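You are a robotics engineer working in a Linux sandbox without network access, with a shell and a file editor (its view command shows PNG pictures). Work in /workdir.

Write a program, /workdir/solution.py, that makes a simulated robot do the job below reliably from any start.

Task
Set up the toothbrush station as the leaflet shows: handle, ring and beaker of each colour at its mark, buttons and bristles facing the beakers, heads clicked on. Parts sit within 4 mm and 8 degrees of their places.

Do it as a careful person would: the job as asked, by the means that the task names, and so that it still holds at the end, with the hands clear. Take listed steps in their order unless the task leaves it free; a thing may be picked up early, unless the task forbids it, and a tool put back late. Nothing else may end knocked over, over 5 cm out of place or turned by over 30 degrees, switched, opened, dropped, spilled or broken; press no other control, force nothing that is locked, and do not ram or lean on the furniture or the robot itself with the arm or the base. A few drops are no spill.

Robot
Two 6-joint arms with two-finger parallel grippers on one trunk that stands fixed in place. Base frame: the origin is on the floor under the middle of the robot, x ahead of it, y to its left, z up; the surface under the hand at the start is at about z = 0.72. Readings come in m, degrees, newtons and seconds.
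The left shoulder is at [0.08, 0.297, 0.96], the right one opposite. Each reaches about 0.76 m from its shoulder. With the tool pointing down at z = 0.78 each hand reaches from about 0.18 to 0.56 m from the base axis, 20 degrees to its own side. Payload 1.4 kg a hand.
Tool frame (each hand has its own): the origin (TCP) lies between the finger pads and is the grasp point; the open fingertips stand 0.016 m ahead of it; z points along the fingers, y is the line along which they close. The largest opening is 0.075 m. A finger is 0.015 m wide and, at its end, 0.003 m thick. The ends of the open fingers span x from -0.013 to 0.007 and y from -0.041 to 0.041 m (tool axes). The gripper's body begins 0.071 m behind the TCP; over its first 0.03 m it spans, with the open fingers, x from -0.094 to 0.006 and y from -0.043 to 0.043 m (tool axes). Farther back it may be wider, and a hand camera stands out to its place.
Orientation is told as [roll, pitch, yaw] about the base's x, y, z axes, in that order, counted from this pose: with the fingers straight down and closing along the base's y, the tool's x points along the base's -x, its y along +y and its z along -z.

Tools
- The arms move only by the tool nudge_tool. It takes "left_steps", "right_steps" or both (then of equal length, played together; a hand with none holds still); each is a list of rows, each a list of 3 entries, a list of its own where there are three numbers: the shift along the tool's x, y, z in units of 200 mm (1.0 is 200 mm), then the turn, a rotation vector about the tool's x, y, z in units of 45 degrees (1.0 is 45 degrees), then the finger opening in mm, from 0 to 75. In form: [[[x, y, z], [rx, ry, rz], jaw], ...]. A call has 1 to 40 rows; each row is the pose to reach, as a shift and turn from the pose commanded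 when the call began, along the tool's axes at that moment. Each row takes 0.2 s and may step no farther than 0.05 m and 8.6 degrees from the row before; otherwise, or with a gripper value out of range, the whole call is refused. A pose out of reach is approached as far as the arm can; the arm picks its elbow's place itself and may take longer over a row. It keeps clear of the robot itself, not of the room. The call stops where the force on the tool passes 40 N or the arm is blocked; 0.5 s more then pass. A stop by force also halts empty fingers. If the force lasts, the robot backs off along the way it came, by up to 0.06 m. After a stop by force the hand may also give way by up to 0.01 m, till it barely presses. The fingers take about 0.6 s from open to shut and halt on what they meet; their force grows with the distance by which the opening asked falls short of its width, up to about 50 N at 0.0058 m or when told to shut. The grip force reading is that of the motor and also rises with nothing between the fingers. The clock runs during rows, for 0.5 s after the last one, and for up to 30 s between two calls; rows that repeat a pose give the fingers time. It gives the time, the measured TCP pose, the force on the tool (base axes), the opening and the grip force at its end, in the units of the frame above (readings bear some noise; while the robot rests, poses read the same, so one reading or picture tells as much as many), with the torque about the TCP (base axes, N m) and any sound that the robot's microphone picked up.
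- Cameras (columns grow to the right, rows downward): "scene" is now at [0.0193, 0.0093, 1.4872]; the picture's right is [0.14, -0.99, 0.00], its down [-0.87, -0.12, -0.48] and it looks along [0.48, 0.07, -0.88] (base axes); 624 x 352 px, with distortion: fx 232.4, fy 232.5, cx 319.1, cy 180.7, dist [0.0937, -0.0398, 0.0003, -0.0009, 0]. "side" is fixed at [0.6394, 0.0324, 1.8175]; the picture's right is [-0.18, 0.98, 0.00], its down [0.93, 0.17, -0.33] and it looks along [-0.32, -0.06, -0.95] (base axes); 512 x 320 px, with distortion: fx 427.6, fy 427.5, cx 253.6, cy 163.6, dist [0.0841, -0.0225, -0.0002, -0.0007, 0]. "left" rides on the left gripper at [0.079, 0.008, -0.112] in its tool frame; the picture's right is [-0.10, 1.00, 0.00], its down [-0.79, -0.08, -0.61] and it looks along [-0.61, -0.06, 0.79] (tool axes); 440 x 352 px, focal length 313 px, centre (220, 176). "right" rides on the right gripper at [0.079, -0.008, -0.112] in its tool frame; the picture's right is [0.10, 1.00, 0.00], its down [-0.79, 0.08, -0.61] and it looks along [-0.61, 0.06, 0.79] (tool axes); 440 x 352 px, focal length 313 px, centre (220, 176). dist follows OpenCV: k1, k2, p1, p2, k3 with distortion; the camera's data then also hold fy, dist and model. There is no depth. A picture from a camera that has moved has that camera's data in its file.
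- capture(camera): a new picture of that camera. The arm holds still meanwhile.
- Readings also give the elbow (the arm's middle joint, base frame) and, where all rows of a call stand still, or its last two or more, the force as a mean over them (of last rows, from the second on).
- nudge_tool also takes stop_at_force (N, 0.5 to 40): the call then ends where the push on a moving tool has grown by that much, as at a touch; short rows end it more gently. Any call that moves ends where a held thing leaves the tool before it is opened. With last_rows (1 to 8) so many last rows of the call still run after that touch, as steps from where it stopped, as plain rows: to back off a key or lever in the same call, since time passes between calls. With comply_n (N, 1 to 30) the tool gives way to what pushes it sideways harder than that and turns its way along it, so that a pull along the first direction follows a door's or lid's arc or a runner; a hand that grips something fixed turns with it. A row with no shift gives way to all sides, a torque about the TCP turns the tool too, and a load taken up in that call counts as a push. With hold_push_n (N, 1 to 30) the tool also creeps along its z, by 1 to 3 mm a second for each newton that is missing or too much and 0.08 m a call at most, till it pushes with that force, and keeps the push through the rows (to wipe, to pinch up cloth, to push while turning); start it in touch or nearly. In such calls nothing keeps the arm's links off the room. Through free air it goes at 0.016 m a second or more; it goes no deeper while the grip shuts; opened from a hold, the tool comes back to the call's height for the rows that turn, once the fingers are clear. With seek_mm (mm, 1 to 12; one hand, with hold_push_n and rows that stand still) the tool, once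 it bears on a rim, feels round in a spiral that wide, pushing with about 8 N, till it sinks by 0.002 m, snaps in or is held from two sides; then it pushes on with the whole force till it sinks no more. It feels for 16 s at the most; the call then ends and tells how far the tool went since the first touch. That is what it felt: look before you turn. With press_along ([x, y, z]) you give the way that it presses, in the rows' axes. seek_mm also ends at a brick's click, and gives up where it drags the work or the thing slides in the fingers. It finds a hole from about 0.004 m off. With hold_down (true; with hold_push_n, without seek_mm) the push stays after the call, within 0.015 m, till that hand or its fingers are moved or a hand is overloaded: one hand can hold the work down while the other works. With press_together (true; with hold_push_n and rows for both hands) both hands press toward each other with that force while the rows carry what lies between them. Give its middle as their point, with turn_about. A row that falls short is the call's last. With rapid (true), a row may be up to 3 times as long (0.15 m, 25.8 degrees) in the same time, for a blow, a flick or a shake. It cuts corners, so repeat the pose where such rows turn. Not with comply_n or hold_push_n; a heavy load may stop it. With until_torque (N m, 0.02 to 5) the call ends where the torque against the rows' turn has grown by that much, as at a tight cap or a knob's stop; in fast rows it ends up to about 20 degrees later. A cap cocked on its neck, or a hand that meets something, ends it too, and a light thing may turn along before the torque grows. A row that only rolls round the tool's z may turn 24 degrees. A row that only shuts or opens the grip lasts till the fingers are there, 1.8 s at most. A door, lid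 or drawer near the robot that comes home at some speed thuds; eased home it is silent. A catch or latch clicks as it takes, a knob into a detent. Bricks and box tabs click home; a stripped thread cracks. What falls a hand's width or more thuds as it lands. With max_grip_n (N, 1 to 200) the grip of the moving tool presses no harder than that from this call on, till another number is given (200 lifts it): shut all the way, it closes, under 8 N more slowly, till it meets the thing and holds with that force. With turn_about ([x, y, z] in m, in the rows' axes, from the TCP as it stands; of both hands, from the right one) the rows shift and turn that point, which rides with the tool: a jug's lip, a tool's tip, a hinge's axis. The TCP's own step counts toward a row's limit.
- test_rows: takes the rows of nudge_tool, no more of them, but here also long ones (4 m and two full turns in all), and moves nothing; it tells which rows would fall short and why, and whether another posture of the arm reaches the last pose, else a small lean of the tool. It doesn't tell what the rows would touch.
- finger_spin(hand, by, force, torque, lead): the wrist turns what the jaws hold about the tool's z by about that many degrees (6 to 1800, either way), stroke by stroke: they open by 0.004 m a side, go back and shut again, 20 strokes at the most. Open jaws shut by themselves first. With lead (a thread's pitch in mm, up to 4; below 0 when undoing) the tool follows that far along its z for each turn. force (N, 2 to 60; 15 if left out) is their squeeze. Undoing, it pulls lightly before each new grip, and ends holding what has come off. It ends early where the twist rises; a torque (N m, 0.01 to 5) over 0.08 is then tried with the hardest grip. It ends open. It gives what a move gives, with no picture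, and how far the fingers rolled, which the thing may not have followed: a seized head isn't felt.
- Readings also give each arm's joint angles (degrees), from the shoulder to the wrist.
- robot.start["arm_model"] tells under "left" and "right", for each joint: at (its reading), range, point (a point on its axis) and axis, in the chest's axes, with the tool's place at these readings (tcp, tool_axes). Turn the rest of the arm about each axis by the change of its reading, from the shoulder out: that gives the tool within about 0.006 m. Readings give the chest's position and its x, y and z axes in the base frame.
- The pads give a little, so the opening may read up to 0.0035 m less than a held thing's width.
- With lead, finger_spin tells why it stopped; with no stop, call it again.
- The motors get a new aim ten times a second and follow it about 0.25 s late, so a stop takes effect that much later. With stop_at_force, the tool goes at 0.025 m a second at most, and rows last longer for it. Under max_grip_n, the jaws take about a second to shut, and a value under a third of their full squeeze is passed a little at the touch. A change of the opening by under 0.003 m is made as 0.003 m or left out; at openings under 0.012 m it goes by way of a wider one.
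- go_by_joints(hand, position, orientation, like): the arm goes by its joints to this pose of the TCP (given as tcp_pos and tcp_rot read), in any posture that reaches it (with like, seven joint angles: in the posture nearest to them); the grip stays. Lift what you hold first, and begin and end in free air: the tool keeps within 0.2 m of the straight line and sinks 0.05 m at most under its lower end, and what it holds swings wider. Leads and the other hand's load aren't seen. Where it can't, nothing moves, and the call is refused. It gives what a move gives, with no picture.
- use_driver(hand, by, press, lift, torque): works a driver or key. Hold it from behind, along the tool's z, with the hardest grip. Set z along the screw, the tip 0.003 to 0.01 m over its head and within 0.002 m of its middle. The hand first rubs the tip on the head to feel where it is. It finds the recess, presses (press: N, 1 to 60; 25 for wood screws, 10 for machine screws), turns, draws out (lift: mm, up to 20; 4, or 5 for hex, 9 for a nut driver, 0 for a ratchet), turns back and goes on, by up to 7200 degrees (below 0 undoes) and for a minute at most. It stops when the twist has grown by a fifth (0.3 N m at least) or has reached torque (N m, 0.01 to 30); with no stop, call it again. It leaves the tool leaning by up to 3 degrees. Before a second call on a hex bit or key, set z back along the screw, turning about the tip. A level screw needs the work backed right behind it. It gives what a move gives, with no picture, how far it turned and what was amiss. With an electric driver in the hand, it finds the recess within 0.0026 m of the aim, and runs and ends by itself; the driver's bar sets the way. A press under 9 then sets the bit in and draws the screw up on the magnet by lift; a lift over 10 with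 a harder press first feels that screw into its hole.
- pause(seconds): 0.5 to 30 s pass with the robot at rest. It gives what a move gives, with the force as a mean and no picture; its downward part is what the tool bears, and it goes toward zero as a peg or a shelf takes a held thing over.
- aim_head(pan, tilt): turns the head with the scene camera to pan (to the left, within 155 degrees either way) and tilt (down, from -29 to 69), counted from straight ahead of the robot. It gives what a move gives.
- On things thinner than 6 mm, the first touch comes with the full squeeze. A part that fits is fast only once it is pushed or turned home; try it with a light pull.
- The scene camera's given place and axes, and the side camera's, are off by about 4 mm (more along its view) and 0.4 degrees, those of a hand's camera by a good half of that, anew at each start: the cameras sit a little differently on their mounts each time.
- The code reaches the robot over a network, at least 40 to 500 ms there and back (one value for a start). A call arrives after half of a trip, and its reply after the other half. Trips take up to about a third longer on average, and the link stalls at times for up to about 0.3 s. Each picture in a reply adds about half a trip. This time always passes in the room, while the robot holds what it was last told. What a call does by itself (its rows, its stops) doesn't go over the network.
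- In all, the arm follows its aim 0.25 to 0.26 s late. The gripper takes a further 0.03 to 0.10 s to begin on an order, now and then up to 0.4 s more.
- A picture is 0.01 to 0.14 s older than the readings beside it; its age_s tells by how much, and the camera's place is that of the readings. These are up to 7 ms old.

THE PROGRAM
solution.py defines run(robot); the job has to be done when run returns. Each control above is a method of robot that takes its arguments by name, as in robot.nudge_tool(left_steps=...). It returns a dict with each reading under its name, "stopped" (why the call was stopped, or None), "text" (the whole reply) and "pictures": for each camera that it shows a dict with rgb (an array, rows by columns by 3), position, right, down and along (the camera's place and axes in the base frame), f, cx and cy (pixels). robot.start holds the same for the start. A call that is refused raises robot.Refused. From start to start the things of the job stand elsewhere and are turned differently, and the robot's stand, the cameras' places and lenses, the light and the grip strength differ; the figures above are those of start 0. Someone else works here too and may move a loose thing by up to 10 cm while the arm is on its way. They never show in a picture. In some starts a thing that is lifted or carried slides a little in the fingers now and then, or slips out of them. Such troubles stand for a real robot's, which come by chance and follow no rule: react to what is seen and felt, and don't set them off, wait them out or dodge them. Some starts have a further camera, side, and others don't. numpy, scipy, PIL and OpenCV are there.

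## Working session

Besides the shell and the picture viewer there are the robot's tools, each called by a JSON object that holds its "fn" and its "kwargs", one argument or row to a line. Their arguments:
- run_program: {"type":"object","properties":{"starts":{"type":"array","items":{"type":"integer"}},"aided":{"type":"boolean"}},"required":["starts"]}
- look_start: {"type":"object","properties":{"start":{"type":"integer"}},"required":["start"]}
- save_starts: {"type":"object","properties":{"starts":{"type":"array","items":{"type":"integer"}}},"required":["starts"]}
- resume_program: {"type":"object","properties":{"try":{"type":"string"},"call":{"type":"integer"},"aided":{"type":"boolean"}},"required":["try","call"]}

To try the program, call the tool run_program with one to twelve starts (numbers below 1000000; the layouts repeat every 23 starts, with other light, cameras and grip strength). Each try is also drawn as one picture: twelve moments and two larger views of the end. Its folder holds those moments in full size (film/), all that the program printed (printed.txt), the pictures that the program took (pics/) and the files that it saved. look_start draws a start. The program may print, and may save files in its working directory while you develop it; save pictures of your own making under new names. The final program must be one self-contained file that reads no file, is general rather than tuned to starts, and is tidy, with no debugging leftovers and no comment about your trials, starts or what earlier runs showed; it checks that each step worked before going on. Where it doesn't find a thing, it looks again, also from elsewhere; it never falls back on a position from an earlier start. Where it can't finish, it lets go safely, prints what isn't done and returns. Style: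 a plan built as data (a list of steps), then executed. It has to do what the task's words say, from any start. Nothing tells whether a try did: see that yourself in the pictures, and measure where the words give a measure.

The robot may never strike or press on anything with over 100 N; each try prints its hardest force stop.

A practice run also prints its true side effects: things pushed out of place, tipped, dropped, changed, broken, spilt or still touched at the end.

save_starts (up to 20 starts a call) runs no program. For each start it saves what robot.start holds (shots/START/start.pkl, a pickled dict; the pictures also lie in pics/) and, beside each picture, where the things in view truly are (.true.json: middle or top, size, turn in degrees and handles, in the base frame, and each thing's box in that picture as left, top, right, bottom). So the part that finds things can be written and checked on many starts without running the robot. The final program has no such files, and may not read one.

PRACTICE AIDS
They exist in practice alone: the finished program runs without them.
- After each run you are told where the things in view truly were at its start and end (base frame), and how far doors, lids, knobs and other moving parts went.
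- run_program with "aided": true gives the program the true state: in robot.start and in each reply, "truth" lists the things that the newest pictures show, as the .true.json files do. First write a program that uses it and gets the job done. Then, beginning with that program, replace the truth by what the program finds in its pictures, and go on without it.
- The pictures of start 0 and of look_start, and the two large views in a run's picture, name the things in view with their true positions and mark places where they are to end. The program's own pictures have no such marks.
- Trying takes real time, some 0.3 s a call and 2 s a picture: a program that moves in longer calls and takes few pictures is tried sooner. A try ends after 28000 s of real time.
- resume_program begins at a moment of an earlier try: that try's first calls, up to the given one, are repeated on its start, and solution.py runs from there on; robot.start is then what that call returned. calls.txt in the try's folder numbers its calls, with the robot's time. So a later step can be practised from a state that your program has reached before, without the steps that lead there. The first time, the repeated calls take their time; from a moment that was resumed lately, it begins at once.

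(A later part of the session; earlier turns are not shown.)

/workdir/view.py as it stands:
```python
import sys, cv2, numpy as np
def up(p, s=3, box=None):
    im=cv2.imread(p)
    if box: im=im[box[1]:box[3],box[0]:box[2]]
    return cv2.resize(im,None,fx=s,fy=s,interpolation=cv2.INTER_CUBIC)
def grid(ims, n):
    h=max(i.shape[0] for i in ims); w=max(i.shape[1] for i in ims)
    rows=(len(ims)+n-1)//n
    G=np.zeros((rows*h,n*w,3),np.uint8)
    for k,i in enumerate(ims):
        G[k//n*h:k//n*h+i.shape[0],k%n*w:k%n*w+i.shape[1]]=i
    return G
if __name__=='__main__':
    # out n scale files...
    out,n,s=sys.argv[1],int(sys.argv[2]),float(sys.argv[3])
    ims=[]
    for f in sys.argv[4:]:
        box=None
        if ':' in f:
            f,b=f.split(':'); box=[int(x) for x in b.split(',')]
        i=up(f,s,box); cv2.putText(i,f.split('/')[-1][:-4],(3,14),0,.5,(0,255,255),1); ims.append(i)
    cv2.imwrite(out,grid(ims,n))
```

```bash
cd /workdir; cat src/e_arm.py
```

```text
# ---------------------------------------------------------------------------- arms

OPEN = 75.
JOINT_FRICTION = np.array([.2, .3, -.28, .18, .24, .22]) * DEG
JOINT_STIFFNESS = np.array([80e3, 80e3, 80e3, 10e3, 10e3, 10e3])
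DITHER = (2.5, -2.2, 1.9, -1.6, 1.3, -1., .7, -.4, 0., 0.)
LINK_RADIUS = 42.
RACK_TOP = TABLE + 25
CAMERA_DIP = 52.4


class Trouble(Exception):
    """Something did not go as planned."""


def line(start, end, pace):
    """Poses after start up to end, pace mm apart at the most."""
    way = between(start, end)
    count = int(max(np.linalg.norm(way[3:]) / pace, np.linalg.norm(way[:3]) / (pace * .2 * DEG))) + 1
    return list(start @ motion(np.outer(np.arange(1, count + 1) / count, way)))


def link_points(side, tool):
    """Points along the upper arm, the forearm and the wrist."""
    joints = solve_arm(side, tool)[1]
    shares = np.linspace(0, 1, 7)[:, None]
    return np.concatenate([joints[..., k:k + 1, :] * (1 - shares) + joints[..., k + 1:k + 2, :] * shares
                           for k in (1, 2, 3)], -2)


class Arm:
    """One arm with its gripper and camera. Poses given to it are true poses in the room."""

    def __init__(self, cell, name):
        self.cell, self.name, self.side = cell, name, 1 if name == 'left' else -1
        self.mount, start = camera_mount(self.side), cell.robot.start
        self.bias = np.zeros(3)
        self.command = self.reading_in(start)
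        self.tool = Tool(cell.belief, self.side, self.command)
        self.camera = Body(cell.belief, self.tool, self.mount, sigmas(.25, .25, 1.4, 3.))
        self.fingers = [Fixture(cell.belief, self.tool, np.eye(4), finger_shape(side), 'finger')
                        for side in (1, -1)]
        self.palm = Fixture(cell.belief, self.tool, np.eye(4), palm_shape(self.side), 'palm')
        self.white, self.balanced = WHITE, False
        self.rest = hand_pose((330, 400 * self.side, 1030), 10 * self.side, 25)
        self.trim, self.jaw, self.held, self.grasp = np.zeros(6), OPEN, None, None
        self.take(start)

    @property
    def pose(self):
        return self.tool.pose

    @property
    def other(self):
        return self.cell.arms[self.cell.arms[0] is self]

    def reading_in(self, reply):
        axes = Rotation.from_euler('xyz', reply[f'{self.name}_tcp_rot'], degrees=True).as_matrix()
        return frame(np.array(reply[f'{self.name}_tcp_pos']) * 1000 + self.bias, axes) @ FINGERS_DOWN

    def take(self, reply):
        self.tool.read(self.reading_in(reply))
        self.width = reply[f'{self.name}_width'] * 1000
        self.force = np.array(reply[f'{self.name}_contact_force'])
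        for finger, side in zip(self.fingers, (1, -1)):
            finger.local = shift(0, side * self.width / 2)

    def capture(self):
        picture = self.cell.robot.capture(camera=self.name)['pictures'][self.name]
        reading = picture_pose(picture) @ inverse(self.mount)
        self.bias += .3 * np.clip(reading[:3, 3] - self.tool.reading[:3, 3], -1, 1)
        self.tool.read(reading)
        return View(picture, self.camera, self.white, self.cell.bodies())

    # -- moving

    def follow(self, commands, jaw=None, **options):
        """Runs through commanded poses, one row each; gives the reply of the last call."""
        self.jaw = self.jaw if jaw is None else float(np.clip(jaw, 0, OPEN))
        for first in range(0, len(commands), 40):
            ways = [between(self.command, pose) for pose in commands[first:first + 40]]
            rows = [[(way[3:] / 200).tolist(), (way[:3] / DEG / 45).tolist(), self.jaw] for way in ways]
            reply = self.cell.call('nudge_tool', **{f'{self.name}_steps': rows}, **options)
            self.command = commands[first + len(rows) - 1]
            if reply['stopped']:
                self.command = self.tool.reading
                break
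        return reply

    def command_for(self, pose):
        return self.tool.reading_for(pose) @ motion(self.trim)

    def move(self, *poses, pace=10., jaw=None, **options):
        """Goes along straight lines through the poses, coming to rest at each."""
        commands = [self.command]
        for pose in poses:
            legs = line(commands[-1], self.command_for(pose), pace)
            ease = line(([commands[-1]] + legs)[-2], legs[-1], pace / 2.5)
            commands += legs[:-1] + ease + [legs[-1]]
        return self.follow(commands[1:], jaw, **options)

    def bent(self, command, size, force=(0, 0, 0), point=(0, 0, 0)):
        """The command with all joints turned by size times their friction's dead band, and by
        as much as they give when the hand presses with a force at a point of the tool."""
        _, points, axes = solve_arm(self.side, command)
        torques = dot(np.cross(carry(command, np.array([point], float)) - points, force), axes)
        angles = size * JOINT_FRICTION + torques / JOINT_STIFFNESS
        for joint in (frame(points, rotation(axes * angles[:, None])) @ frame(-points))[::-1]:
            command = joint @ command
        return command

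    def creep(self, *poses, pace=1.5, force=(0, 0, 0), point=(0, 0, 0)):
        """Goes slowly through the poses, pressing with a force; a dither keeps the joints free."""
        commands = [self.command]
        for pose in poses:
            commands += line(commands[-1], self.bent(self.command_for(pose), 0, force, point), pace)
        sizes = [1.2 * (-1) ** k for k in range(len(commands) - 1)] + list(DITHER[-5:])
        return self.follow([self.bent(command, size)
                            for command, size in zip(commands[1:] + commands[-1:] * 5, sizes)])

    def relax(self):
        """Stops pressing, without moving."""
        self.follow(line(self.command, self.command_for(self.pose), 5))

    def settle(self, pose, tolerance=1., tries=2):
        """Comes to rest at a nearby pose; a fading dither takes the joints' friction out."""
        for _ in range(tries):
            command = self.command_for(pose)
            self.follow(line(self.command, command, 8) + [self.bent(command, size) for size in DITHER])
            miss = between(self.pose, pose)
            self.trim += miss * np.clip(np.linalg.norm(miss[3:]) / 2, .5, .9)
            if np.linalg.norm(miss[3:]) < tolerance:
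                break

    def set_jaw(self, jaw, **options):
        self.follow([self.command], jaw, **options)

    # -- keeping clear

    @contextlib.contextmanager
    def imagined(self, pose):
        """Lets the other arm plan as if this hand were at pose."""
        self.tool.pose, before = pose, self.tool.pose
        try:
            yield
        finally:
            self.tool.pose = before

    def clearance(self, poses, jaw, ignore=(), load=None, floor_height=RACK_TOP):
        """For each pose, the gap between the hand (with a load: shape, pose in the hand) and the room."""
        shapes = [(self.palm.shape, np.eye(4))] + [(finger.shape, shift(0, side * jaw / 2))
                                                   for finger, side in zip(self.fingers, (1, -1))]
        shapes += [load] if load else []
        own = (self.palm, *self.fingers, self.held, *ignore)
        cloud = np.concatenate([self.cell.wall] + [carry(body.pose, body.shape.cloud)
                                                   for body in self.cell.bodies() if body not in own])
        links, other_links = link_points(self.side, poses), link_points(-self.side, self.other.pose)
        other_hand = carry(self.other.pose, self.other.palm.shape.cloud[::12])
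        gaps = np.minimum.reduce([
            cdist(links.reshape(-1, 3), points).reshape(len(poses), -1).min(1) - radius
            for points, radius in ((other_links, 2 * LINK_RADIUS + 15), (other_hand, LINK_RADIUS + 15))])
        gaps = np.minimum(gaps, 60.)
        for shape, local in shapes:
            placed = poses @ local
            corners = carry(placed, shape.corners)
            floor = RACK_TOP if shape is self.palm.shape else floor_height
            gaps = np.minimum.reduce([gaps, corners[..., 2].min(1) - floor,
                                      *(3 * solid.distance(corners).min(1) for solid in self.cell.trunk)])
            for k, back in enumerate(inverse(placed)):
                points, joints = carry(back, cloud), carry(back, other_links)
                points = points[((points > shape.low - gaps[k]) & (points < shape.high + gaps[k])).all(1)]
                for solid in shape.solids:
                    gaps[k] = min(gaps[k], solid.distance(points).min(initial=np.inf),
                                  solid.distance(joints).min() - LINK_RADIUS - 15)
        return gaps

    def slack(self, poses):
        return joint_slack(self.side, self.tool.reading_for(poses))

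    def route(self, goal, jaw):
        """The poses to pass on the clearest way to the goal, and by how much it lacks room."""
        start, load = self.pose, (self.held.shape, self.held.local) if self.held else None
        end_gaps = self.clearance(np.array([start, goal]), jaw, load=load)
        inward = unit((SHOULDER * [1, self.side, 0] - goal[:3, 3] - start[:3, 3] +
                       SHOULDER * [1, self.side, 0]) * [1, 1, 0])
        best = None, np.inf
        for height, pull in itertools.product((0, 850, 890, 930, 970, 1010, 1060), (0, 60)):
            raised = [frame(inward * pull + UP * max(0, height - pose[2, 3])) @ pose
                      for pose in (start, goal)]
            stops = [pose for pose, end in zip(raised, (start, goal)) if not np.allclose(pose, end)]
            stops.append(goal)
            poses = np.array([pose for a, b in zip([start] + stops, stops) for pose in line(a, b, 16)])
            if self.slack(poses)[1:].min(initial=9) < min(0, self.slack(start)):
                continue
            wanted = np.minimum.reduce([
                np.minimum(gap + .2 * np.linalg.norm(poses[:, :3, 3] - end[:3, 3], axis=1) - 3, 25)
                for gap, end in zip(end_gaps, (start, goal))])
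            lack = (wanted - self.clearance(poses, jaw, load=load)).max()
            if lack < best[1]:
                best = stops, lack
            if lack <= 0:
                break
        return best

    def travel(self, goal, jaw=None):
        """Goes to a pose in free air, around everything that is known."""
        widest = self.width if self.held else max(self.width, self.jaw if jaw is None else jaw)
        stops, lack = self.route(goal, widest)
        if lack > 8:
            self.other.park()
            stops, lack = self.route(goal, widest)
        if lack > 15:
            raise Trouble(f'the {self.name} hand has no clear way')
        self.move(*stops, pace=22 if self.held else 32, jaw=jaw)
        if np.linalg.norm(between(self.pose, goal)[3:]) > 20:
            self.command = self.tool.reading
            raise Trouble(f'the {self.name} hand fell short of its goal')

    def park(self):
        goal = frame(self.rest[:3, 3], self.pose[:3, :3]) if self.held else self.rest
        if np.linalg.norm(self.pose[:3, 3] - goal[:3, 3]) > 30:
            self.move(*(self.route(goal, self.width)[0] or [goal]), pace=32)

    def vantage(self, points, distances, elevations, cost, subjects=()):
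        """The hand pose of least cost from which the camera has the points in sight, or None.

        cost takes the camera's bearings, distances and elevations. The points come to lie off the
        camera's axis, clear of the fingers; the subjects may hide them.
        """
        bearing, distance, elevation, skew = grid(np.arange(-128, 129, 8), distances, elevations,
                                                  (0, -18, 18)).T
        sight = (turn(bearing) @ turn(elevation, (0, 1, 0)))[:, :3, 0]
        eyes = points.mean(0) - distance[:, None] * sight
        poses = hand_pose((0, 0, 0), bearing, CAMERA_DIP - elevation + 10)
        poses = poses @ turn(skew, self.mount[:3, 1])
        poses[:, :3, 3] = eyes - poses[:, :3, :3] @ self.mount[:3, 3]
        slack = self.slack(poses)
        other_hand = carry(self.other.pose, self.other.palm.shape.cloud[::12])
        apart = cdist(carry(poses, np.array([[0., 0, -20]]))[:, 0], other_hand).min(1)
        costs = cost(bearing, distance, elevation) + ramp(slack, 20, 0) + abs(skew) / 25
        usable = np.nonzero((slack > 5) & (apart > 45))[0]
        own = (self.palm, *self.fingers, *subjects)
        room = {body: body.pose for body in self.cell.bodies() if body not in own}
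        links = link_points(-self.side, self.other.pose)
        for k in usable[np.argsort(costs[usable])]:
            lengths = np.linalg.norm(points - eyes[k], axis=1)
            hidden = first_hits(eyes[k], unit(points - eyes[k]), room)[2] < lengths
            ray = eyes[k] + np.outer(np.linspace(0, distance[k], 12), sight[k])
            if (hidden.mean() < .3 and cdist(ray, links).min() > LINK_RADIUS
                    and self.clearance(poses[k:k + 1], self.width)[0] > 20):
                say('   vantage', bearing[k], distance[k], elevation[k], skew[k])
                return poses[k]
        return None
```

```bash
cd /workdir; cat src/f_cell.py
```

```text
# ---------------------------------------------------------------------------- the work cell

SEARCH_X, SEARCH_Y = (180, 820), (-620, 620)
MAP_CELL = 5.
STANDING = spread(sigmas(.7, 25, 6, 2.5))


Kind = collections.namedtuple('Kind', 'shape hand racked pad heights tilts opening squeeze depth lean')
Kind.__doc__ = """How a kind of part is handled.

pad is the point between the pads (tool x and z) that takes the part's axis at one of the heights,
with one of the tilts; opening is added to its width; depth is how far it sinks into its seat.
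"""
KINDS = {
    'handle': Kind(handle_shape, 0, 22, (-4, 4), (72, 78, 66), (34, 40, 46, 52), 20, 45, 24, (-3, -3)),
    'ring': Kind(ring_shape, 0, 0, (3, 14.4), (2.4,), (20, 28, 36, 44, 12), 18, 25, 25, (0, 0)),
    'head': Kind(head_shape, 0, 0, (-2, 7), (13,), (36, 44, 52, 28, 60), 20, 45, 17, (0, 0)),
    'dispenser': Kind(dispenser_shape, 1, 22, (-3, 7), (97,), (56, 62, 68, 74), 18, 45, 24, (0, -5)),
    'timer': Kind(timer_shape, 1, 14, (-3, 7), (72,), (56, 62, 68, 74, 80), 18, 30, 24, (0, -5)),
    'beaker': Kind(beaker_shape, 1, 0, (-5, 2), (58, 50), (40, 48, 32, 56, 24), 22, 25, 6, (0, 0)),
}


class Part(Body):
    """A part of the station; it is known once it has been found in a picture."""

    def __init__(self, belief, kind, colour, shape):
        super().__init__(belief, None, np.eye(4), np.zeros(6), shape, f'{colour} {kind}'.strip())
        self.kind, self.colour = kind, colour
        self.known, self.placed = False, False
        self.has_front = kind in ('base', 'handle', 'head')

    @property
    def sunk(self):
        """Up to this height a rack may hide the part."""
        return KINDS[self.kind].racked or -np.inf if self.kind in KINDS and not self.parent else -np.inf


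class Cell:
    """The robot and what it knows of the table."""

    def __init__(self, robot):
        self.robot, self.belief = robot, Belief()
        self.arms = [Arm(self, 'left'), Arm(self, 'right')]
        self.base = Part(self.belief, 'base', '', base_shape())
        colours = dict(dispenser=('mint', 'orange'), timer=('sand',))
        self.parts = [Part(self.belief, name, colour, kind.shape(colour))
                      for name, kind in KINDS.items() for colour in colours.get(name, BRUSH_COLOURS)]
        self.trunk, self.earlier = trunk_solids(), []
        self.map_axes = [np.arange(*span, MAP_CELL) for span in (SEARCH_X, SEARCH_Y)]
        self.room, self.wall = np.zeros([len(axis) for axis in self.map_axes]), np.zeros((0, 3))

    def part(self, kind, colour):
        return next(part for part in self.parts if (part.kind, part.colour) == (kind, colour))

    def bodies(self):
        grippers = [body for arm in self.arms for body in (arm.palm, *arm.fingers)]
        return [part for part in (self.base, *self.parts) if part.known] + grippers

    def call(self, control, **arguments):
        reply = getattr(self.robot, control)(**arguments)
        for arm in self.arms:
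            arm.take(reply)
        return reply

    # -- looking

    def fit(self, view, body, extra):
        doubt = body.doubt(view.camera) + extra
        distance = np.linalg.norm(body.pose[:3, 3] - view.camera.pose[:3, 3])
        wide = np.sqrt(np.trace(doubt[3:, 3:])) * view.focal / distance > 2.5
        fit = view.track(body, view.search(body, doubt) if wide else np.zeros(6), doubt)
        fit.surprise = fit.small @ np.linalg.solve(doubt, fit.small)
        return fit

    def observe(self, view, body, leeway=None):
        """Measures a body in a picture: True if seen, False if missing, None if out of sight.

        leeway is the covariance of a motion that may have happened unnoticed.
        """
        fit = self.fit(view, body, spread(sigmas(.3, .3, .4, .4)))
        least = 100 if body is self.base else 12
        if leeway is not None and (fit.share < .7 or fit.surprise > 16):
            loose = self.fit(view, body, leeway + spread(sigmas(.3, .3, .4, .4)))
            gain = loose.share - fit.share
            if loose.count >= max(1.5 * least, .6 * fit.count) and loose.share > .75 and (
                    gain > .2 or fit.surprise > 16 and gain > -.03):
                body.loosen(leeway)
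                fit = loose
        if fit.count < least:
            return None
        if fit.share < .6 or fit.surprise > 40:
            return False
        self.belief.fuse(body.against(view.camera), fit.information, fit.pull)
        return True

    def leeway(self, part):
        """The covariance of what may happen to a part between two looks."""
        if isinstance(part.parent, Tool):
            return spread(np.array([.3 * DEG, 6 * DEG, .3 * DEG, 4, .1, 4]), inverse(part.local))
        if part is self.base:
            return spread(sigmas(.1, 4, 8, .2))
        return spread(sigmas(1.5, 3, .5, 2) if part.placed else sigmas(1, 12, 6, 2))

    def look(self, arm, *parts):
        """Takes a picture and measures the base and the parts; tells for each if it was seen."""
        self.view = view = arm.capture()
        if self.base.known and not arm.balanced:
            pose = self.base.pose @ motion(view.search(self.base, self.base.doubt(view.camera)))
            white = view.balance(self.base, pose)
            if white is not None:
                arm.white = arm.white * white
        seen = {part: self.observe(view, part, self.leeway(part))
                for part in dict.fromkeys((self.base, *parts)) if part.known}
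        arm.balanced |= bool(seen.get(self.base))
        return seen

    def detect(self, view, part):
        """Searches a whole picture for a part that stands on the table or on a tray."""
        places = grid(*self.map_axes, (TABLE + 4,))
        places = places[view.within(view.project(shift(z=part.shape.centre[2]), places), 0)]
        poses, best = frame(places) @ turn(-90), (0, None)
        merit = view.promise(part, poses)
        poses, merit = poses[merit > .1], merit[merit > .1]
        for earlier in self.earlier if len(poses) else ():
            merit += .6 * earlier.promise(part, poses)
        for pose, promise in peaks(poses, merit, 3):
            part.restart(None, pose, STANDING)
            fit = self.fit(view, part, 0)
            pose = pose @ motion(fit.small)
            agreement = view.scores(part, pose, pose[None])[0]
            if fit.count >= 12 and fit.share > .6 and agreement > .4:
                best = max(best, (fit.share + agreement + promise, pose), key=lambda pair: pair[0])
        if best[0]:
            part.restart(None, upright(best[1]), STANDING)
            self.stand(part)
            part.known = bool(self.observe(view, part))
            view.bodies, view.maps = self.bodies(), {}
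        return part.known

    def stand(self, part):
        """Takes in that a part stands upright on the table or on a tray."""
        pose = upright(part.pose)
        pose[2, 3] = TABLE + (4 if part.kind == 'ring' else 5)
        part.assume(None, pose, sigmas(.7, np.inf, np.inf, 2.5))

    def chart(self, view):
        """Maps how much bare table lies round each place, and the leaflet that hides the rest."""
        wood = np.float32(likeness(view.rgb, 'wood') > .4)
        view.paint(wood, self.base.pose, Solid(None, box(*np.c_[self.base.shape.low - 8,
                                                                self.base.shape.high + 8])), 1)
        bare = pick_pixels(wood, view.project(np.eye(4), grid(*self.map_axes, (TABLE,))))
        bare = cv2.medianBlur(np.uint8(bare > .5).reshape(self.room.shape), 3)
        self.room = MAP_CELL * (cv2.distanceTransform(bare, cv2.DIST_L2, 5)
                                - cv2.distanceTransform(1 - bare, cv2.DIST_L2, 5))
        farthest = (bare * self.map_axes[0][:, None]).max(0)
        self.wall = np.array([(x + 10, y, z) for x, y in zip(farthest[::2], self.map_axes[1][::2])
                              for z in TABLE + np.arange(0, 300, 15) if x > 500]).reshape(-1, 3)

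    def room_at(self, points):
        cells = (points[..., :2] - [SEARCH_X[0], SEARCH_Y[0]]) / MAP_CELL
        return pick_pixels(self.room, cells[..., ::-1], cv2.BORDER_REPLICATE)

    # -- searching

    def overview(self, pan=0., tilt=60.):
        """Finds the base roughly with the head's camera, and charts the table."""
        for arm in self.arms:
            arm.park()
        self.call('aim_head', pan=pan, tilt=tilt)
        picture = self.robot.capture(camera='scene')['pictures']['scene']
        view = View(picture, Fixture(self.belief, None, picture_pose(picture)), WHITE, [])
        poses = frame(grid(np.arange(240, 700, 10), np.arange(-300, 300, 10), (TABLE,)))
        poses = (poses[:, None] @ turn(np.arange(0, 360, 8))).reshape(-1, 4, 4)
        for pose, _ in peaks(poses, view.promise(self.base, poses), 1):
            self.base.restart(None, pose, spread(sigmas(.1, 5, 8, .5)))
            pose = pose @ motion(view.search(self.base, self.base.doubt(None)))
            self.base.restart(None, frame((*pose[:2, 3], TABLE)) @ turn(heading(pose)),
                              spread(sigmas(.1, 3, 7, .5)))
            self.base.known = True
            view.balance(self.base, self.base.pose)
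            self.chart(view)
        self.earlier = [view.frozen()]
        return view

    def view_from_above(self, arm, point, swing=0., distance=340.):
        """Brings a hand's camera high over a point; swing turns it off the arm's own bearing."""
        outward = np.degrees(np.arctan2(point[1] - SHOULDER[1] * arm.side, point[0] - SHOULDER[0]))
        pose = arm.vantage(np.array([point]), (distance, distance + 40), (45, 55, 65, 75, 85),
                           lambda bearing, far, elevation: abs(wrap(bearing - outward - swing)) / 40
                           + abs(elevation - 55) / 30 + far / 100, self.bodies())
        if pose is not None:
            arm.travel(pose)
        return pose is not None

    def measure_base(self, arm, swings):
        """Looks at the base and at the hand's own fingers, which calibrates that arm."""
        seen = False
        for swing in swings:
            if self.view_from_above(arm, self.base.pose[:3, 3], swing * arm.side, 320.):
                seen |= bool(self.look(arm)[self.base])
                for finger in arm.fingers:
                    self.observe(self.view, finger)
        return seen

    def search(self, arm, parts, spots):
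        """Looks at one spot after another till all of the parts are found."""
        for x, y in spots:
            if all(part.known for part in parts):
                break
            if self.view_from_above(arm, np.array([x, y, TABLE + 30])):
                self.look(arm, *parts)
                for part in parts:
                    if not part.known:
                        self.detect(self.view, part)
                self.earlier.append(self.view.frozen())
        return all(part.known for part in parts)
```

```bash
cd /workdir; cat src/g_work.py src/h_base.py
```

```text
# ---------------------------------------------------------------------------- picking and placing

APPROACH = 45.
FEELING_OFFSETS = ((0, 0), (0, 0), (0, -1), (1.2, 0), (-1.2, 0), (0, 1.2), (1.3, -1.5), (-1.3, -1.5))
CLICK_FORCES = (6, 10, 13, 16, 19, 22)


def holder_of(cell, part):
    """The body that takes a part, and the part's place on it."""
    if part.kind in ('ring', 'head'):
        return cell.part('handle', part.colour), shift(z=SHOULDER_Z if part.kind == 'ring' else COLLAR_TOP)
    return cell.base, shift(MARK_X[part.colour], RECESS_Y if part.kind == 'beaker' else POCKET_Y, SEAT_Z)


def seat_of(cell, part):
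    holder, local = holder_of(cell, part)
    return holder.pose @ local


def rise_of(cell, part):
    """Where the part's foot is, seen from its seat."""
    return (inverse(seat_of(cell, part)) @ part.pose)[:3, 3]


def width_of(part, height):
    """The part's width across the fingers at a height."""
    solid = next(solid for solid in part.shape.solids[::-1]
                 if solid.low[2] <= height and solid.low[1] < 0 < solid.high[1])
    return 2 * solid.high[0] if height > solid.high[2] else 2 * (
        100 - solid.entry(np.array([100., 0, height]), np.array([[-1., 0, 0]]))[0])


def backed_off(poses, distance):
    """Tool poses drawn back along the fingers."""
    return poses @ shift(z=-distance)


class Grasp:
    """A hand's pose on a part, and the turn about its axis with which the part is set in."""

    def __init__(self, part, height, tilt, yaw, twist=0.):
        kind = KINDS[part.kind]
        self.local = hand_pose((0, 0, height), yaw, tilt) @ shift(-kind.pad[0], 0, -kind.pad[1])
        self.height, self.tilt, self.yaw, self.twist = height, tilt, yaw, twist
        self.width = width_of(part, height)
        self.opening = min(self.width + kind.opening, OPEN)


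def best_of(arm, paths, jaw, ignore, bonus):
    """Of paths (rows of tool poses), the index and the merit of the roomiest one within reach."""
    slack = arm.slack(paths).min(1)
    hope = np.minimum(slack / 2, 12) + bonus
    best = None, -np.inf
    for k in np.argsort(-hope):
        if slack[k] > 3 and hope[k] > best[1]:
            gap = arm.clearance(paths[k], jaw, ignore, floor_height=-np.inf).min()
            merit = hope[k] - 3 * max(0, 6 - gap) - .5 * max(0, 14 - gap)
            if gap > 0 and merit > best[1]:
                best = k, merit
    return best


def plan_grasp(cell, arm, part):
    """The grasp that leaves the most room both where the part stands and at its seat."""
    kind, seat, start = KINDS[part.kind], seat_of(cell, part), upright(part.pose)
    holder = holder_of(cell, part)[0]
    yaws = {'handle': np.array([90.]), 'head': np.arange(50., 131, 10)}.get(part.kind, np.arange(0., 360, 10))
    best = None, -np.inf
    for rank, (height, tilt) in enumerate(itertools.product(kind.heights, kind.tilts)):
        if 12 - rank * .7 < best[1]:
            break
        grasps = [Grasp(part, height, tilt, yaw) for yaw in yaws]
        tools = np.array([grasp.local for grasp in grasps])
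        taking = start @ np.stack([tools, backed_off(tools, APPROACH), shift(z=30) @ tools], 1)
        setting = seat @ np.stack([tools, backed_off(tools, 25), shift(z=kind.depth + 8) @ tools], 1)
        in_hand = carry(inverse(tools[0]), part.shape.cloud)
        if min(solid.distance(in_hand).min() for solid in arm.palm.shape.solids) < 4:
            continue
        ignore = (part, holder, cell.part('ring', part.colour)) if holder is not cell.base else (part,)
        groups = [[k] for k in range(len(yaws))] if part.has_front else [list(range(len(yaws)))]
        for group in groups:
            square = -abs(wrap(yaws[group] - 90)) / 40
            take, first = best_of(arm, taking[group], grasps[0].opening, (part,), 0 * square)
            put, second = best_of(arm, setting[group], grasps[0].width + 6, ignore, square)
            if take is not None and put is not None and min(first, second) - rank * .7 > best[1]:
                grasp = grasps[group[take]]
                grasp.twist = yaws[group[put]] - grasp.yaw
                best = grasp, min(first, second) - rank * .7
    if best[0] is None:
        raise Trouble(f'there is no clear grasp of the {part.name}')
    return best[0]


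def pick(cell, arm, part):
    """Takes a part from where it stands."""
    if np.linalg.norm(arm.other.pose[:2, 3] - part.pose[:2, 3]) < 220:
        arm.other.park()
    with arm.other.imagined(arm.other.rest):
        kind, grasp = KINDS[part.kind], plan_grasp(cell, arm, part)
    say('   grasp', grasp.height, grasp.tilt, grasp.yaw, grasp.twist)
    stance = upright(part.pose)

    def goal():
        pose = part.pose if part.kind != 'ring' else upright(part.pose)
        return (pose if part.has_front else pose @ turn(heading(stance) - heading(pose))) @ grasp.local

    arm.travel(backed_off(goal(), APPROACH), grasp.opening)
    if not cell.look(arm, part)[part] or np.linalg.norm(part.pose[:3, 3] - stance[:3, 3]) > 12:
        part.known = False
        raise Trouble(f'the {part.name} is no longer where it was')
    arm.move(backed_off(goal(), 22), pace=8)
    arm.settle(goal(), tries=1)
    cell.look(arm, part)
    if np.linalg.norm(between(arm.pose, goal())[3:]) > 1.2:
        arm.settle(goal(), tries=1)
    miss = between(goal(), arm.pose)
    arm.set_jaw(0, max_grip_n=kind.squeeze)
    say('   miss', miss[3:], 'width', arm.width, grasp.width)
    if abs(arm.width - grasp.width) > 5:
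        arm.set_jaw(grasp.opening)
        arm.move(backed_off(arm.pose, APPROACH))
        part.known = False
        raise Trouble(f'the fingers missed the {part.name}')
    in_hand = inverse(grasp.local @ motion(miss * [0, 1, 0, 1, 0, 1]))
    part.restart(arm.tool, in_hand, spread(np.array([.5 * DEG, 1.5 * DEG, .5 * DEG, .8, .2, .8]),
                                           inverse(in_hand)) + spread(sigmas(0, 1.5, 0, 0)))
    arm.held, arm.grasp, part.placed = part, grasp, False
    arm.move(shift(z=kind.depth + 12 if kind.racked else 30) @ arm.pose, pace=6)
    cell.look(arm, part)


def watch(cell, carrier, goal, point, subjects):
    """Sets the other hand's camera where it sees a point from the side, with the carrier at goal."""
    observer = carrier.other
    facing = heading(goal @ FINGERS_DOWN)
    points = point + grid((-8, 8), (-8, 8), (2, 14))
    with carrier.imagined(goal):
        pose = observer.vantage(points, (190, 220, 260, 300, 350, 400), (12, 20, 28, 36, 45),
                                lambda bearing, far, elevation: abs(abs(wrap(bearing - facing)) - 70) / 25
                                + far / 60 + abs(elevation - 28) / 25, subjects)
    if pose is None:
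        raise Trouble('the other hand finds no place to watch from')
    observer.travel(pose, OPEN)


class Placing:
    """Sets the held part into its seat, watched by the other hand."""

    def __init__(self, cell, arm):
        self.cell, self.arm, self.part = cell, arm, arm.held
        self.kind, self.holder = KINDS[self.part.kind], holder_of(cell, self.part)[0]
        self.facing = heading(seat_of(cell, self.part) @ turn(arm.grasp.twist) @ arm.grasp.local
                              @ FINGERS_DOWN)

    @property
    def rise(self):
        return rise_of(self.cell, self.part)

    def goal(self, height, offset=(0, 0), leaning=0.):
        """The hand's pose with the part so high over its seat."""
        pose, hand = seat_of(self.cell, self.part) @ shift(*offset, height), inverse(self.part.local)
        spin = 0 if self.part.has_front else self.facing - heading(pose @ hand @ FINGERS_DOWN)
        return pose @ turn(leaning, np.cross(UP, (*self.kind.lean, 0))) @ turn(spin) @ hand

    def look(self, arm):
        brushes = [part for part in self.cell.parts if part.kind == 'handle' and part.placed]
        return self.cell.look(arm, *brushes, self.part)

    def approach(self):
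        cell, arm, depth = self.cell, self.arm, self.kind.depth
        hover = self.goal(depth + 8)
        watch(cell, arm, hover, carry(seat_of(cell, self.part), depth * UP[None])[0],
              (self.part, self.holder))
        if not self.look(arm.other).get(self.holder):
            self.holder.known = False
            raise Trouble(f'the {self.holder.name} is no longer where it was')
        arm.travel(frame(-50 * turn(self.facing)[:3, 0] + 6 * UP) @ self.goal(depth + 8))
        self.look(arm)
        arm.move(self.goal(depth + 11), pace=8)
        arm.settle(self.goal(depth + 7), tries=1)
        self.look(arm)

    def enter(self):
        """Feels for the opening, with the lower edge of the foot first where the fit is tight."""
        arm, depth, low_side = self.arm, self.kind.depth, unit(np.array(self.kind.lean, float))
        entered = max(depth - 10, -3)
        for offset in np.array(FEELING_OFFSETS, float):
            above = depth + 3 + np.linalg.norm(low_side), offset - 2 * low_side, 1
            arm.settle(self.goal(*above), tries=1)
            self.look(arm.other)
            if np.linalg.norm(self.rise[:2] - above[1]) > .6:
                arm.settle(self.goal(*above), tries=1)
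            say('   above', self.rise, 'rot', between(seat_of(self.cell, self.part), self.part.pose)[:3] / DEG)
            way = [(depth - 4, offset - 2 * low_side, 1), (depth - 6, offset + 4 * low_side, 1)]
            arm.creep(*[self.goal(*stop) for stop in way if low_side.any()],
                      self.goal(entered, offset + low_side, .3))
            say('   peck', offset, '->', self.rise, arm.force)
            if self.rise[2] < (depth + entered) / 2 + 1.5:
                return
        raise Trouble(f'the {self.part.name} does not go in')

    def press(self):
        """Lowers the part to its seat; a head is pressed till it snaps on."""
        arm, snaps = self.arm, self.part.kind == 'head'
        arm.creep(self.goal(-2), pace=2)
        say('   down', self.rise, arm.force)
        for force in CLICK_FORCES if snaps else (2, 4, 6):
            reply = arm.creep(self.goal(-1), pace=4, force=-force * UP, point=self.part.local[:3, 3])
            say('   push', force, self.rise, between(seat_of(self.cell, self.part), self.part.pose)[:3] / DEG, arm.force)
            home = 'snap' in reply['text'] or 'click' in reply['text'] if snaps else self.rise[2] < 2
            if home or reply['stopped']:
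                break
        arm.creep(self.goal(max(self.rise[2], 0) - 1), pace=5)
        say('   eased', self.rise, arm.force)
        if not home:
            raise Trouble(f'the {self.part.name} does not go home')

    def release(self):
        arm, part = self.arm, self.part
        arm.held, part.placed = None, True
        arm.set_jaw(arm.width + 7)
        part.attach(self.holder)
        part.loosen(spread(sigmas(1, 2, .6, 1.5)))
        arm.move(backed_off(arm.pose, APPROACH), pace=6)
        if not self.look(arm.other)[part]:
            self.look(arm)
        say('   left', self.rise, 'rot', between(seat_of(self.cell, part), part.pose)[:3] / DEG)


def place(cell, arm, part):
    placing = Placing(cell, arm)
    placing.approach()
    placing.enter()
    placing.press()
    placing.release()


# ---------------------------------------------------------------------------- moving the base

BASE_WEIGHT = 12.
BASE_RIM = np.r_[grid(np.linspace(-1, 1, 13), (-1, 1), (0,)),
                 grid((-1, 1), np.linspace(-1, 1, 5), (0,))] * np.r_[BASE_HALF, 0]

BaseGrip = collections.namedtuple('BaseGrip', 'local width lift')
BASE_GRIPS = (
    [BaseGrip(hand_pose((0, POCKET_Y, 35), yaw, tilt), BASE_HALF[1] - BLOCK_FRONT, 12)
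     for tilt in (10, 0, 22, -12, 34) for yaw in (0, 180)]
    + [BaseGrip(hand_pose((x, RECESS_Y, SEAT_Z), yaw, tilt) @ shift(-5.9, 0, -14.7), 24, 0)
       for x in (0, -74, 74) for tilt in (20, 35, 50) for yaw in (90, 270)])


def on_table(places):
    """Poses of the base from rows of x, y and heading."""
    return shift(places[..., 0], places[..., 1], TABLE) @ turn(places[..., 2])


def comfort(cell, poses):
    """For poses of the base, how far the arms stay from their limits at the outer seats."""
    worst = np.full(len(poses), 20.)
    for part in cell.parts:
        if abs(MARK_X[part.colour]) < 50:
            continue
        kind, (holder, seat) = KINDS[part.kind], holder_of(cell, part)
        seat = seat if holder is cell.base else holder_of(cell, holder)[1] @ seat
        yaws = (90,) if part.kind in ('handle', 'dispenser') else (70, 90, 110)
        tools = np.array([Grasp(part, kind.heights[0], tilt, yaw).local
                          for tilt in kind.tilts[:4] for yaw in yaws])
        tools, arm = poses[:, None] @ seat @ shift(z=kind.depth) @ tools, cell.arms[kind.hand]
        gaps = cell.trunk[0].distance(carry(tools, arm.palm.shape.corners[::3])).min(-1)
        worst = np.minimum(worst, np.minimum(joint_slack(arm.side, tools), gaps / 2).max(1))
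    return worst


def base_route(cell):
    """Poses that lead the base to where both arms reach all seats; none if it is there already."""
    start = np.r_[cell.base.pose[:2, 3], heading(cell.base.pose)]

    def room(places):
        return cell.room_at(carry(on_table(places), BASE_RIM)).min(-1)

    goals = grid(np.arange(340, 570, 10), np.arange(-180, 181, 10), np.arange(-125, -54, 5))
    goals = goals[room(goals) > 9]
    ease = comfort(cell, on_table(np.r_[goals, [start]]))
    if ease[-1] >= min(ease.max() - 3, 12):
        return []
    goal = goals[np.argmax(ease[:-1] + np.minimum(room(goals), 25) / 8
                           - np.linalg.norm(goals[:, :2] - start[:2], axis=1) / 200)]
    best = None, np.inf
    short = wrap(goal[2] - start[2])
    for swing in (short, short - 360 * np.sign(short)):
        end = np.r_[goal[:2], start[2] + swing]
        for via in [None, *grid(np.arange(330, 480, 15), goal[1] + np.arange(-45, 46, 5))]:
            keys = np.array([start, end] if via is None else
                            [start, np.r_[via, start[2]], np.r_[via, end[2]], end])
            along = np.r_[0, np.cumsum(np.linalg.norm(np.diff(keys, axis=0) * [1, 1, 2], axis=1))]
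            steps = np.linspace(0, along[-1], int(along[-1] / 6) + 2)
            places = np.stack([np.interp(steps, along, column) for column in keys.T], 1)
            wanted = np.minimum(room(start) + steps / 5, 9)
            cost = along[-1] + 40 * (wanted - room(places)).max(initial=0) + places[:, 0].mean() / 2
            if cost < best[1]:
                best = on_table(places), cost
    return best[0]


def choose_base_grip(cell, route):
    """The arm and the grip that take the base farthest along a route, and how far that is."""
    best = None, 1
    for arm, (rank, grip) in itertools.product(cell.arms, enumerate(BASE_GRIPS)):
        tools = np.r_[[backed_off(route[0] @ grip.local, APPROACH)], shift(z=grip.lift) @ route @ grip.local]
        slack = arm.slack(tools)
        count = np.argmin(np.r_[slack, 0] > 6) - 1
        merit = count * (1 if grip.lift else .2) + min(slack[:count + 2].min(), 25) / 10 - rank / 20
        if arm.held or count < 3 or merit < best[1]:
            continue
        with arm.other.imagined(arm.other.rest):
            gaps = arm.clearance(tools[:count + 1:2], grip.width + 26, (cell.base,), floor_height=-np.inf)
        if gaps.min() > 8:
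            best = (arm, grip, count), merit
    if best[0] is None:
        raise Trouble('there is no clear grip on the base')
    return best[0]


def move_base(cell, route):
    """Carries the base by its block, or draws it by a wall, along as much of a route as it can."""
    base = cell.base
    arm, grip, count = choose_base_grip(cell, route)
    say('   base grip', arm.name, grip.width, count, len(route), route[count - 1][:2, 3], heading(route[count - 1]))
    arm.other.park()
    arm.travel(backed_off(base.pose @ grip.local, APPROACH), grip.width + 26)
    if not cell.look(arm)[base] or np.linalg.norm(base.pose[:3, 3] - route[0][:3, 3]) > 15:
        base.known = False
        raise Trouble('the base is no longer where it was')
    arm.move(backed_off(base.pose @ grip.local, 25), pace=8)
    arm.settle(base.pose @ grip.local)
    arm.set_jaw(0, max_grip_n=200)
    say('   width', arm.width)
    if abs(arm.width - grip.width) < 5:
        base.attach(arm.tool)
        hand, centre = inverse(base.local), carry(base.local, np.array([[0., 8, 14]]))[0]
        load = BASE_WEIGHT * UP * (1 if grip.lift else -.2)
        raised = [arm.bent(arm.command_for(shift(z=grip.lift) @ pose @ hand), 0, load, centre)
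                  for pose in route[:count]]
        arm.follow(line(arm.command, raised[0], 5) + raised[1:] + raised[-1:] * 2)
        say('   carried', base.pose[:3, 3], heading(base.pose), lean(base.pose))
        lag = frame((route[count - 1] - base.pose)[:3, 3] * [1, 1, 0])
        arm.creep(lag @ route[count - 1] @ hand, pace=3)
        arm.creep(shift(z=TABLE - base.pose[2, 3]) @ upright(base.pose) @ hand, pace=3)
        say('   set', base.pose[:3, 3], heading(base.pose), lean(base.pose))
        base.restart(None, shift(*base.pose[:2, 3], TABLE) @ turn(heading(base.pose)),
                     spread(sigmas(.7, 3, 6, 2)))
    arm.set_jaw(grip.width + 20)
    arm.move(backed_off(arm.pose, APPROACH + 25), pace=8)
    if not cell.measure_base(arm, (0,)):
        base.known = False
        raise Trouble('the base is not where it was set down')


def arrange_base(cell):
    """Turns the base to face the robot, within easy reach of both arms."""
    for _ in range(6):
        route = base_route(cell)
        if not len(route):
            return
        move_base(cell, route)
    raise Trouble('the base does not come within reach')
```

```bash
cd /workdir; cat sim.py; cat t17.py; cat dev.py; cat raw.py; ls runs; ls start0/pics; ls shots/0 shots/0/pics
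```

```text
# offline kinematic run of the planners on the saved layouts
from dev import *
import dev, traceback
LAY=pickle.load(open('layouts.pkl','rb'))
VERB=[False]; CUR=[0]
def say(*a):
    if VERB[0]: print(*a)
    if 'vantage' in a[0] and 'sim' in sys.argv[0]: CUR[0].trace[-1]+=' [%d %d %d %d]'%a[1:]
dev.say=say
class Fake:
    def __init__(s,k):
        s.start=pickle.load(open(f'shots/{k}/start.pkl','rb')); s.rep={x:v for x,v in s.start.items() if x!='pictures'}; s.t=0; s.pics=0; s.grip={}; s.trace=[]
    def nudge_tool(s,**a):
        for n in('left','right'):
            if n+'_steps' not in a: continue
            arm=[x for x in s.cell.arms if x.name==n][0]; P0=arm.reading_in(s.rep); last=P0
            for r in a[n+'_steps']:
                P=P0@motion(np.r_[np.array(r[1])*45*DEG,np.array(r[0])*200]); w=between(last,P); last=P
                assert np.linalg.norm(w[3:])<50 and np.linalg.norm(w[:3])<8.6*DEG,('row too long',w)
            s.t+=.2*len(a[n+'_steps'])+.8
            s.rep[n+'_tcp_pos']=P[:3,3]/1000; s.rep[n+'_tcp_rot']=Rotation.from_matrix((P@FINGERS_DOWN)[:3,:3]).as_euler('xyz',degrees=True)
            s.rep[n+'_width']=(r[2] if r[2]>0 else s.grip.get(n,0))/1000
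        return dict(s.rep,stopped=None,text='click')
def make(k,base=None):
    R=Fake(k); c=Cell(R); R.cell=c; CUR[0]=R; T=LAY[k]
    for p in [c.base]+c.parts:
        t=[t for n,t in T.items() if p.kind in n and p.colour in n]
        if p.kind=='head':
            h=c.part('handle',p.colour); p.local=frame((hx-92,y0+222+62*BRUSH_COLOURS.index(p.colour),725))@turn(-90)
        else: t=t[0]; p.local=frame([t['centre'][0]*1e3,t['centre'][1]*1e3,t['foot_top_z'][0]*1e3])@turn(t['yaw'])
        p.known=True
        if p.name=='yellow handle':
            hs=[c.part('handle',x).pose[:3,3] for x in BRUSH_COLOURS]; hx=np.median([h[0] for h in hs]); y0=round((np.mean([h[1] for h in hs])-315)/50)*50
    if base is not None: c.base.local=frame((*base[:2],720))@turn(base[2])
    X,Y=np.meshgrid(*c.map_axes,indexing='ij'); c.hx,c.y0=hx,y0
    bare=np.uint8((X>hx-265)&~((abs(Y-y0)>178)&(abs(Y-y0)<456)&(X>hx-237)&(X<hx+62))&~((abs(Y-y0+50)<215)&(X>hx+85+(160+y0-Y)*.16))&(X<hx+330))
    loc=carry(inverse(c.base.pose),np.c_[X.ravel(),Y.ravel(),X.ravel()*0+720]); bare|=(abs(loc[:,:2])<BASE_HALF+8).all(1).reshape(X.shape)
    c.room=MAP_CELL*(cv2.distanceTransform(bare,cv2.DIST_L2,5)-cv2.distanceTransform(1-bare,cv2.DIST_L2,5))
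    far=(bare*X).max(0); c.wall=np.array([(x+10,y,z) for x,y in zip(far[::2],c.map_axes[1][::2]) for z in TABLE+np.arange(0,300,15) if x>500])
    def look(arm,*parts): R.pics+=1; return {p:True for p in (c.base,*parts)}
    c.look=look; c.observe=lambda *a:True; c.view=None
    return c,R
_pg=dev.plan_grasp
def pg(cell,arm,part):
    g=_pg(cell,arm,part); cell.robot.grip[arm.name]=g.width; cell.robot.trace.append(f'{part.colour[:1]}{part.kind[:4]} t{g.tilt} y{g.yaw:.0f}>{g.yaw+g.twist:.0f}'); return g
dev.plan_grasp=pg
if __name__=='__main__':
  for k in map(int,sys.argv[1:]):
    c,R=make(k); t0=time.process_time()
    for a in c.arms: a.park()
    for part in c.parts:
        arm=c.arms[KINDS[part.kind].hand]
        try: pick(c,arm,part); place(c,arm,part)
        except Trouble as e:
            print('  !',k,part.name,e); arm.held=None; arm.jaw=75
        part.restart(holder_of(c,part)[0],holder_of(c,part)[1],spread(sigmas(1,1,1,1))); part.placed=True
    print(k,f'{R.t:.0f}s {R.pics} pics cpu {time.process_time()-t0:.0f}',' | '.join(R.trace))
from sim import *
import sim
_c=dev.choose_base_grip
def cg(cell,route):
    r=_c(cell,route); cell.robot.grip[r[0].name]=r[1].width; k=[i for i,g in enumerate(BASE_GRIPS) if g is r[1]][0]
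    cell.robot.trace.append(f'{r[0].name[0]} g{k} {r[2]}/{len(route)} room {cell.room_at(carry(route,BASE_RIM)).min():.0f} -> {route[r[2]-1][:2,3].round()} {heading(route[r[2]-1]):.0f}'); return r
dev.choose_base_grip=cg
for k in map(int,sys.argv[1:]):
    c,R=make(k); t0=time.process_time(); R.trace.append(f'{c.base.pose[:2,3].round()} {heading(c.base.pose):.0f} hx{c.hx:.0f} y{c.y0} ease {comfort(c,c.base.pose[None])[0]:.0f}')
    for a in c.arms: a.park()
    try: arrange_base(c)
    except Trouble as e: print('  !',k,e)
    print(k,' | '.join(x.split(' [')[0] if False else x for x in R.trace),f'ease {comfort(c,c.base.pose[None])[0]:.0f} cpu {time.process_time()-t0:.0f}')
import pickle,glob,sys,json,time,copy
exec(''.join(open(f).read() for f in sorted(glob.glob('/workdir/src/[a-z]_*.py'))))
from view import grid as tiles
from scipy.spatial import cKDTree
np.set_printoptions(precision=2,suppress=True,linewidth=190)
class Loose:
    sunk=-np.inf
    def __init__(s,pose,shape=None,name='',parent=None): s.pose,s.shape,s.name,s.parent=pose,shape,name,parent
_sh={}
def shape_for(name,kind,colour,side):
    k=(name,tuple(side))
    if k not in _sh:
        _sh[k]={'base':base_shape,'handle':lambda:handle_shape(colour),'ring':lambda:ring_shape(colour),'beaker':lambda:beaker_shape(colour),'dispenser':lambda:dispenser_shape(colour),'timer':lambda:timer_shape(0),'head':lambda:head_shape(0),
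          'finger':lambda:finger_shape(side[0]),'palm':lambda:palm_shape(side[0])}[kind or name]()
    return _sh[k]
def load(run): return pickle.load(open(glob.glob(f'/workdir/runs/{run}*/log.pkl')[0],'rb'))
def restore(s):
    cam=Loose(s['cam'].copy(),parent='tool'); B=[]
    for n,p,k,c,side,own in s['bodies']:
        if n in('finger','palm') and own: b=Fixture(None,None,p.copy(),shape_for(n,k,c,side),n); b.parent=Loose(np.eye(4)); cam.parent=cam.parent if cam.parent!='tool' else b.parent; b.parent=cam.parent
        else: b=Loose(p.copy(),shape_for(n,k,c,side),n)
        b.kind,b.colour=k,c; B.append(b)
    v=View(s['pic'],cam,s['white'][0] if s['white'] else WHITE,B); v.flip=bool(s['white']); return v
def overlay(view,bodies=None,s=2,box=None,label='',wire=False):
    im=cv2.resize(np.uint8(np.clip(view.rgb*215,0,255))[...,::-1],None,fx=s,fy=s,interpolation=cv2.INTER_CUBIC)
    for b in view.bodies if bodies is None else bodies:
        if all(x.colour is None for x in b.shape.solids):
            if wire:
                for x in b.shape.solids:
                    if (carry(inverse(view.camera.pose)@b.pose,x.points)[:,2]>15).all(): cv2.polylines(im,[cv2.convexHull(np.int32((view.project(b.pose,x.points)+.5)*s))],True,(255,255,0),1)
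            continue
        P,N,S,px,o=view.outline(b,b.pose)
        if not len(P): continue
        e,sure,_=view.find_edges(S,px,o,2.5)
        for p,q,w in zip(px,e,sure):
            c=np.int32((p+.5)*s); im[c[1]-(s>2):c[1]+1+(s>1),c[0]-(s>2):c[0]+1+(s>1)]=(0,0,255) if w<.3 or np.linalg.norm(p-q)>1 else (0,255,0)
    if box is not None: im=im[max(0,box[1])*s:box[3]*s,max(0,box[0])*s:box[2]*s]
    if view.flip: im=im[::-1,::-1]
    im=np.ascontiguousarray(im); cv2.putText(im,label,(3,14),0,.5,(0,255,255),1); return im
def around(view,b,w=50,h=None):
    c=np.int32(view.project(b.pose,b.shape.centre[None])[0]); h=h or w; return c[0]-w,c[1]-h,c[0]+w,c[1]+h
def fitdims(items,build,D,free,iters=7,loose=sigmas(1,2,1.5,1.5),sig=1.5,dil=.15,keep=False):
    D=dict(D); homes=[b.pose.copy() for v,b in items]
    for it in range(iters):
        A=np.eye(len(free))/sig**2; g=np.zeros(len(free)); cache={}; shares=[]; rms=[]
        for (v,b),home in zip(items,homes):
            if b.colour not in cache: cache[b.colour]=[build(b.colour,D)]+[build(b.colour,{**D,k:D[k]+.05}) for k in free]
            shapes=cache[b.colour]; b.shape=shapes[0]; g0=np.zeros(6)
            if keep: g0=between(home,b.pose); b.pose=home
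            f=v.track(b,g0,np.diag(loose**2)); shares.append(f.share)
            if f.count<15: continue
            b.pose=b.pose@motion(f.small)
            P,N,S,px,o=v.outline(b,b.pose,2.); e,sure,_=v.find_edges(S,px,o,3.5 if it<3 else 2.); r=dot(e-px,o)
            idx=np.array([shapes[0].solids.index(s) for s in S]); res=[]
            for sh in shapes:
                Pc,Nc,Sc=v.contour(Loose(b.pose,sh),b.pose,.5); ic=np.array([sh.solids.index(s) for s in Sc]); pc=v.project(b.pose,Pc)
                oc=unit((Nc@(inverse(v.camera.pose)@b.pose)[:3,:3].T)[:,:2])
                _,j=cKDTree(np.c_[pc,ic*1e3,oc*3]).query(np.c_[px,idx*1e3,o*3]); res.append(dot(pc[j]-px,oc[j]))
            JD=np.clip((np.array(res[1:])-res[0]).T/.05,-6,6)
            rel=inverse(v.camera.pose)@b.pose; gain=v.focal/carry(rel,P)[:,2]/np.linalg.norm((N@rel[:3,:3].T)[:,:2],axis=1)
            J=np.c_[gain[:,None]*np.c_[np.cross(P,N),N],np.ones(len(P))]; w=sure/(1+(r/(1.5 if it<3 else .6))**2)/.5**2
            H=np.linalg.inv(J.T@(J*w[:,None])+np.diag(1/np.r_[loose,dil]**2)); B=J.T@(JD*w[:,None])
            A+=JD.T@(JD*w[:,None])-B.T@H@B; g+=JD.T@(w*r)-B.T@H@(J.T@(w*r))
            if (sure>.3).any(): rms.append(np.median(abs(r[sure>.3])))
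        d=np.linalg.solve(A,g)
        for k,x in zip(free,d): D[k]+=x
    sd=np.sqrt(np.diag(np.linalg.inv(A)))
    print(' '.join(f'{k}={D[k]:.2f}±{s:.2f}' for k,s in zip(free,sd)),'| share',np.round(np.mean(shares),2),'med',np.round(np.mean(rms),2),len(items))
    return D
def gather(runs,kind,far=260,least=30,share=.45,racks=False,wide=sigmas(1,8,4,2),when=lambda s:True):
    items=[]
    for run in runs:
        for s in load(run)['views'][1:]:
            if not when(s) or not s['white']: continue
            v=restore(s)
            for b in list(v.bodies):
                if b.kind!=kind or np.linalg.norm(b.pose[:3,3]-v.camera.pose[:3,3])>far: continue
                if not v.within(v.project(b.pose,b.shape.centre[None]),20).all(): continue
                D=np.diag(wide**2); f=v.track(b,v.search(b,D),D)
                if f.count>=least and f.share>share:
                    b.pose=b.pose@motion(f.small); items.append((v,b))
                    if racks: b.sunk=22
    return items
def sheet(items,n=6,s=2,w=65,h=115,cols=6):
    cv2.imwrite('v/a.png',tiles([overlay(v,[b],s=s,box=around(v,b,w,h)) for v,b in items[::max(1,len(items)//n)][:n]],cols))
if __name__=='__main__':
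    # run columns scale views...
    L=load(sys.argv[1]); ims=[]
    for a in sys.argv[4:]:
        k,*r=a.split(':'); v=restore(L['views'][int(k)]); bx=None
        if r: bx=around(v,[b for b in v.bodies if r[0] in b.name][0],*map(int,r[1:]))
        ims.append(overlay(v,s=int(sys.argv[3]),box=bx,label='v'+k,wire=True))
    cv2.imwrite('v/a.png',tiles(ims,int(sys.argv[2])))
import sys,glob,cv2,numpy as np
from view import grid as tiles
run,cols,s=sys.argv[1],int(sys.argv[2]),float(sys.argv[3]); fs=sorted(glob.glob(f'/workdir/runs/{run}*/pics/*.png')); fs=[f for f in fs if not f.split('/')[-1].startswith('000')]; ims=[]
for a in sys.argv[4:]:
    k,*b=map(int,a.split(':')); im=cv2.imread(fs[k])
    if 'scene' not in fs[k]: im=im[::-1,::-1]
    if b: im=im[b[1]:b[3],b[0]:b[2]]
    im=cv2.resize(im,None,fx=s,fy=s,interpolation=cv2.INTER_CUBIC); cv2.putText(im,str(k),(3,14),0,.5,(0,255,255),1); ims.append(im)
cv2.imwrite('/workdir/v/a.png',tiles(ims,cols))
002_start1
004_start1
005_start1
006_start1
007_start0
007_start10
008_start0
008_start1
009_start16
009_start18
010_start18
011_start1
012_start0
012_start1
013_start1
014_start0
014_start1
015_start0
016_start0
017_start0
018_start0
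018_start23
019_start13
019_start36
020_start0
020_start14
020_start20
000_left.json
000_left.png
000_right.json
000_right.png
000_scene.json
000_scene.png
000_side.json
000_side.png
shots/0:
pics
start.pkl

shots/0/pics:
000_left.json
000_left.png
000_left.true.json
000_right.json
000_right.png
000_right.true.json
000_scene.json
000_scene.png
000_scene.true.json
000_side.json
000_side.png
000_side.true.json
```

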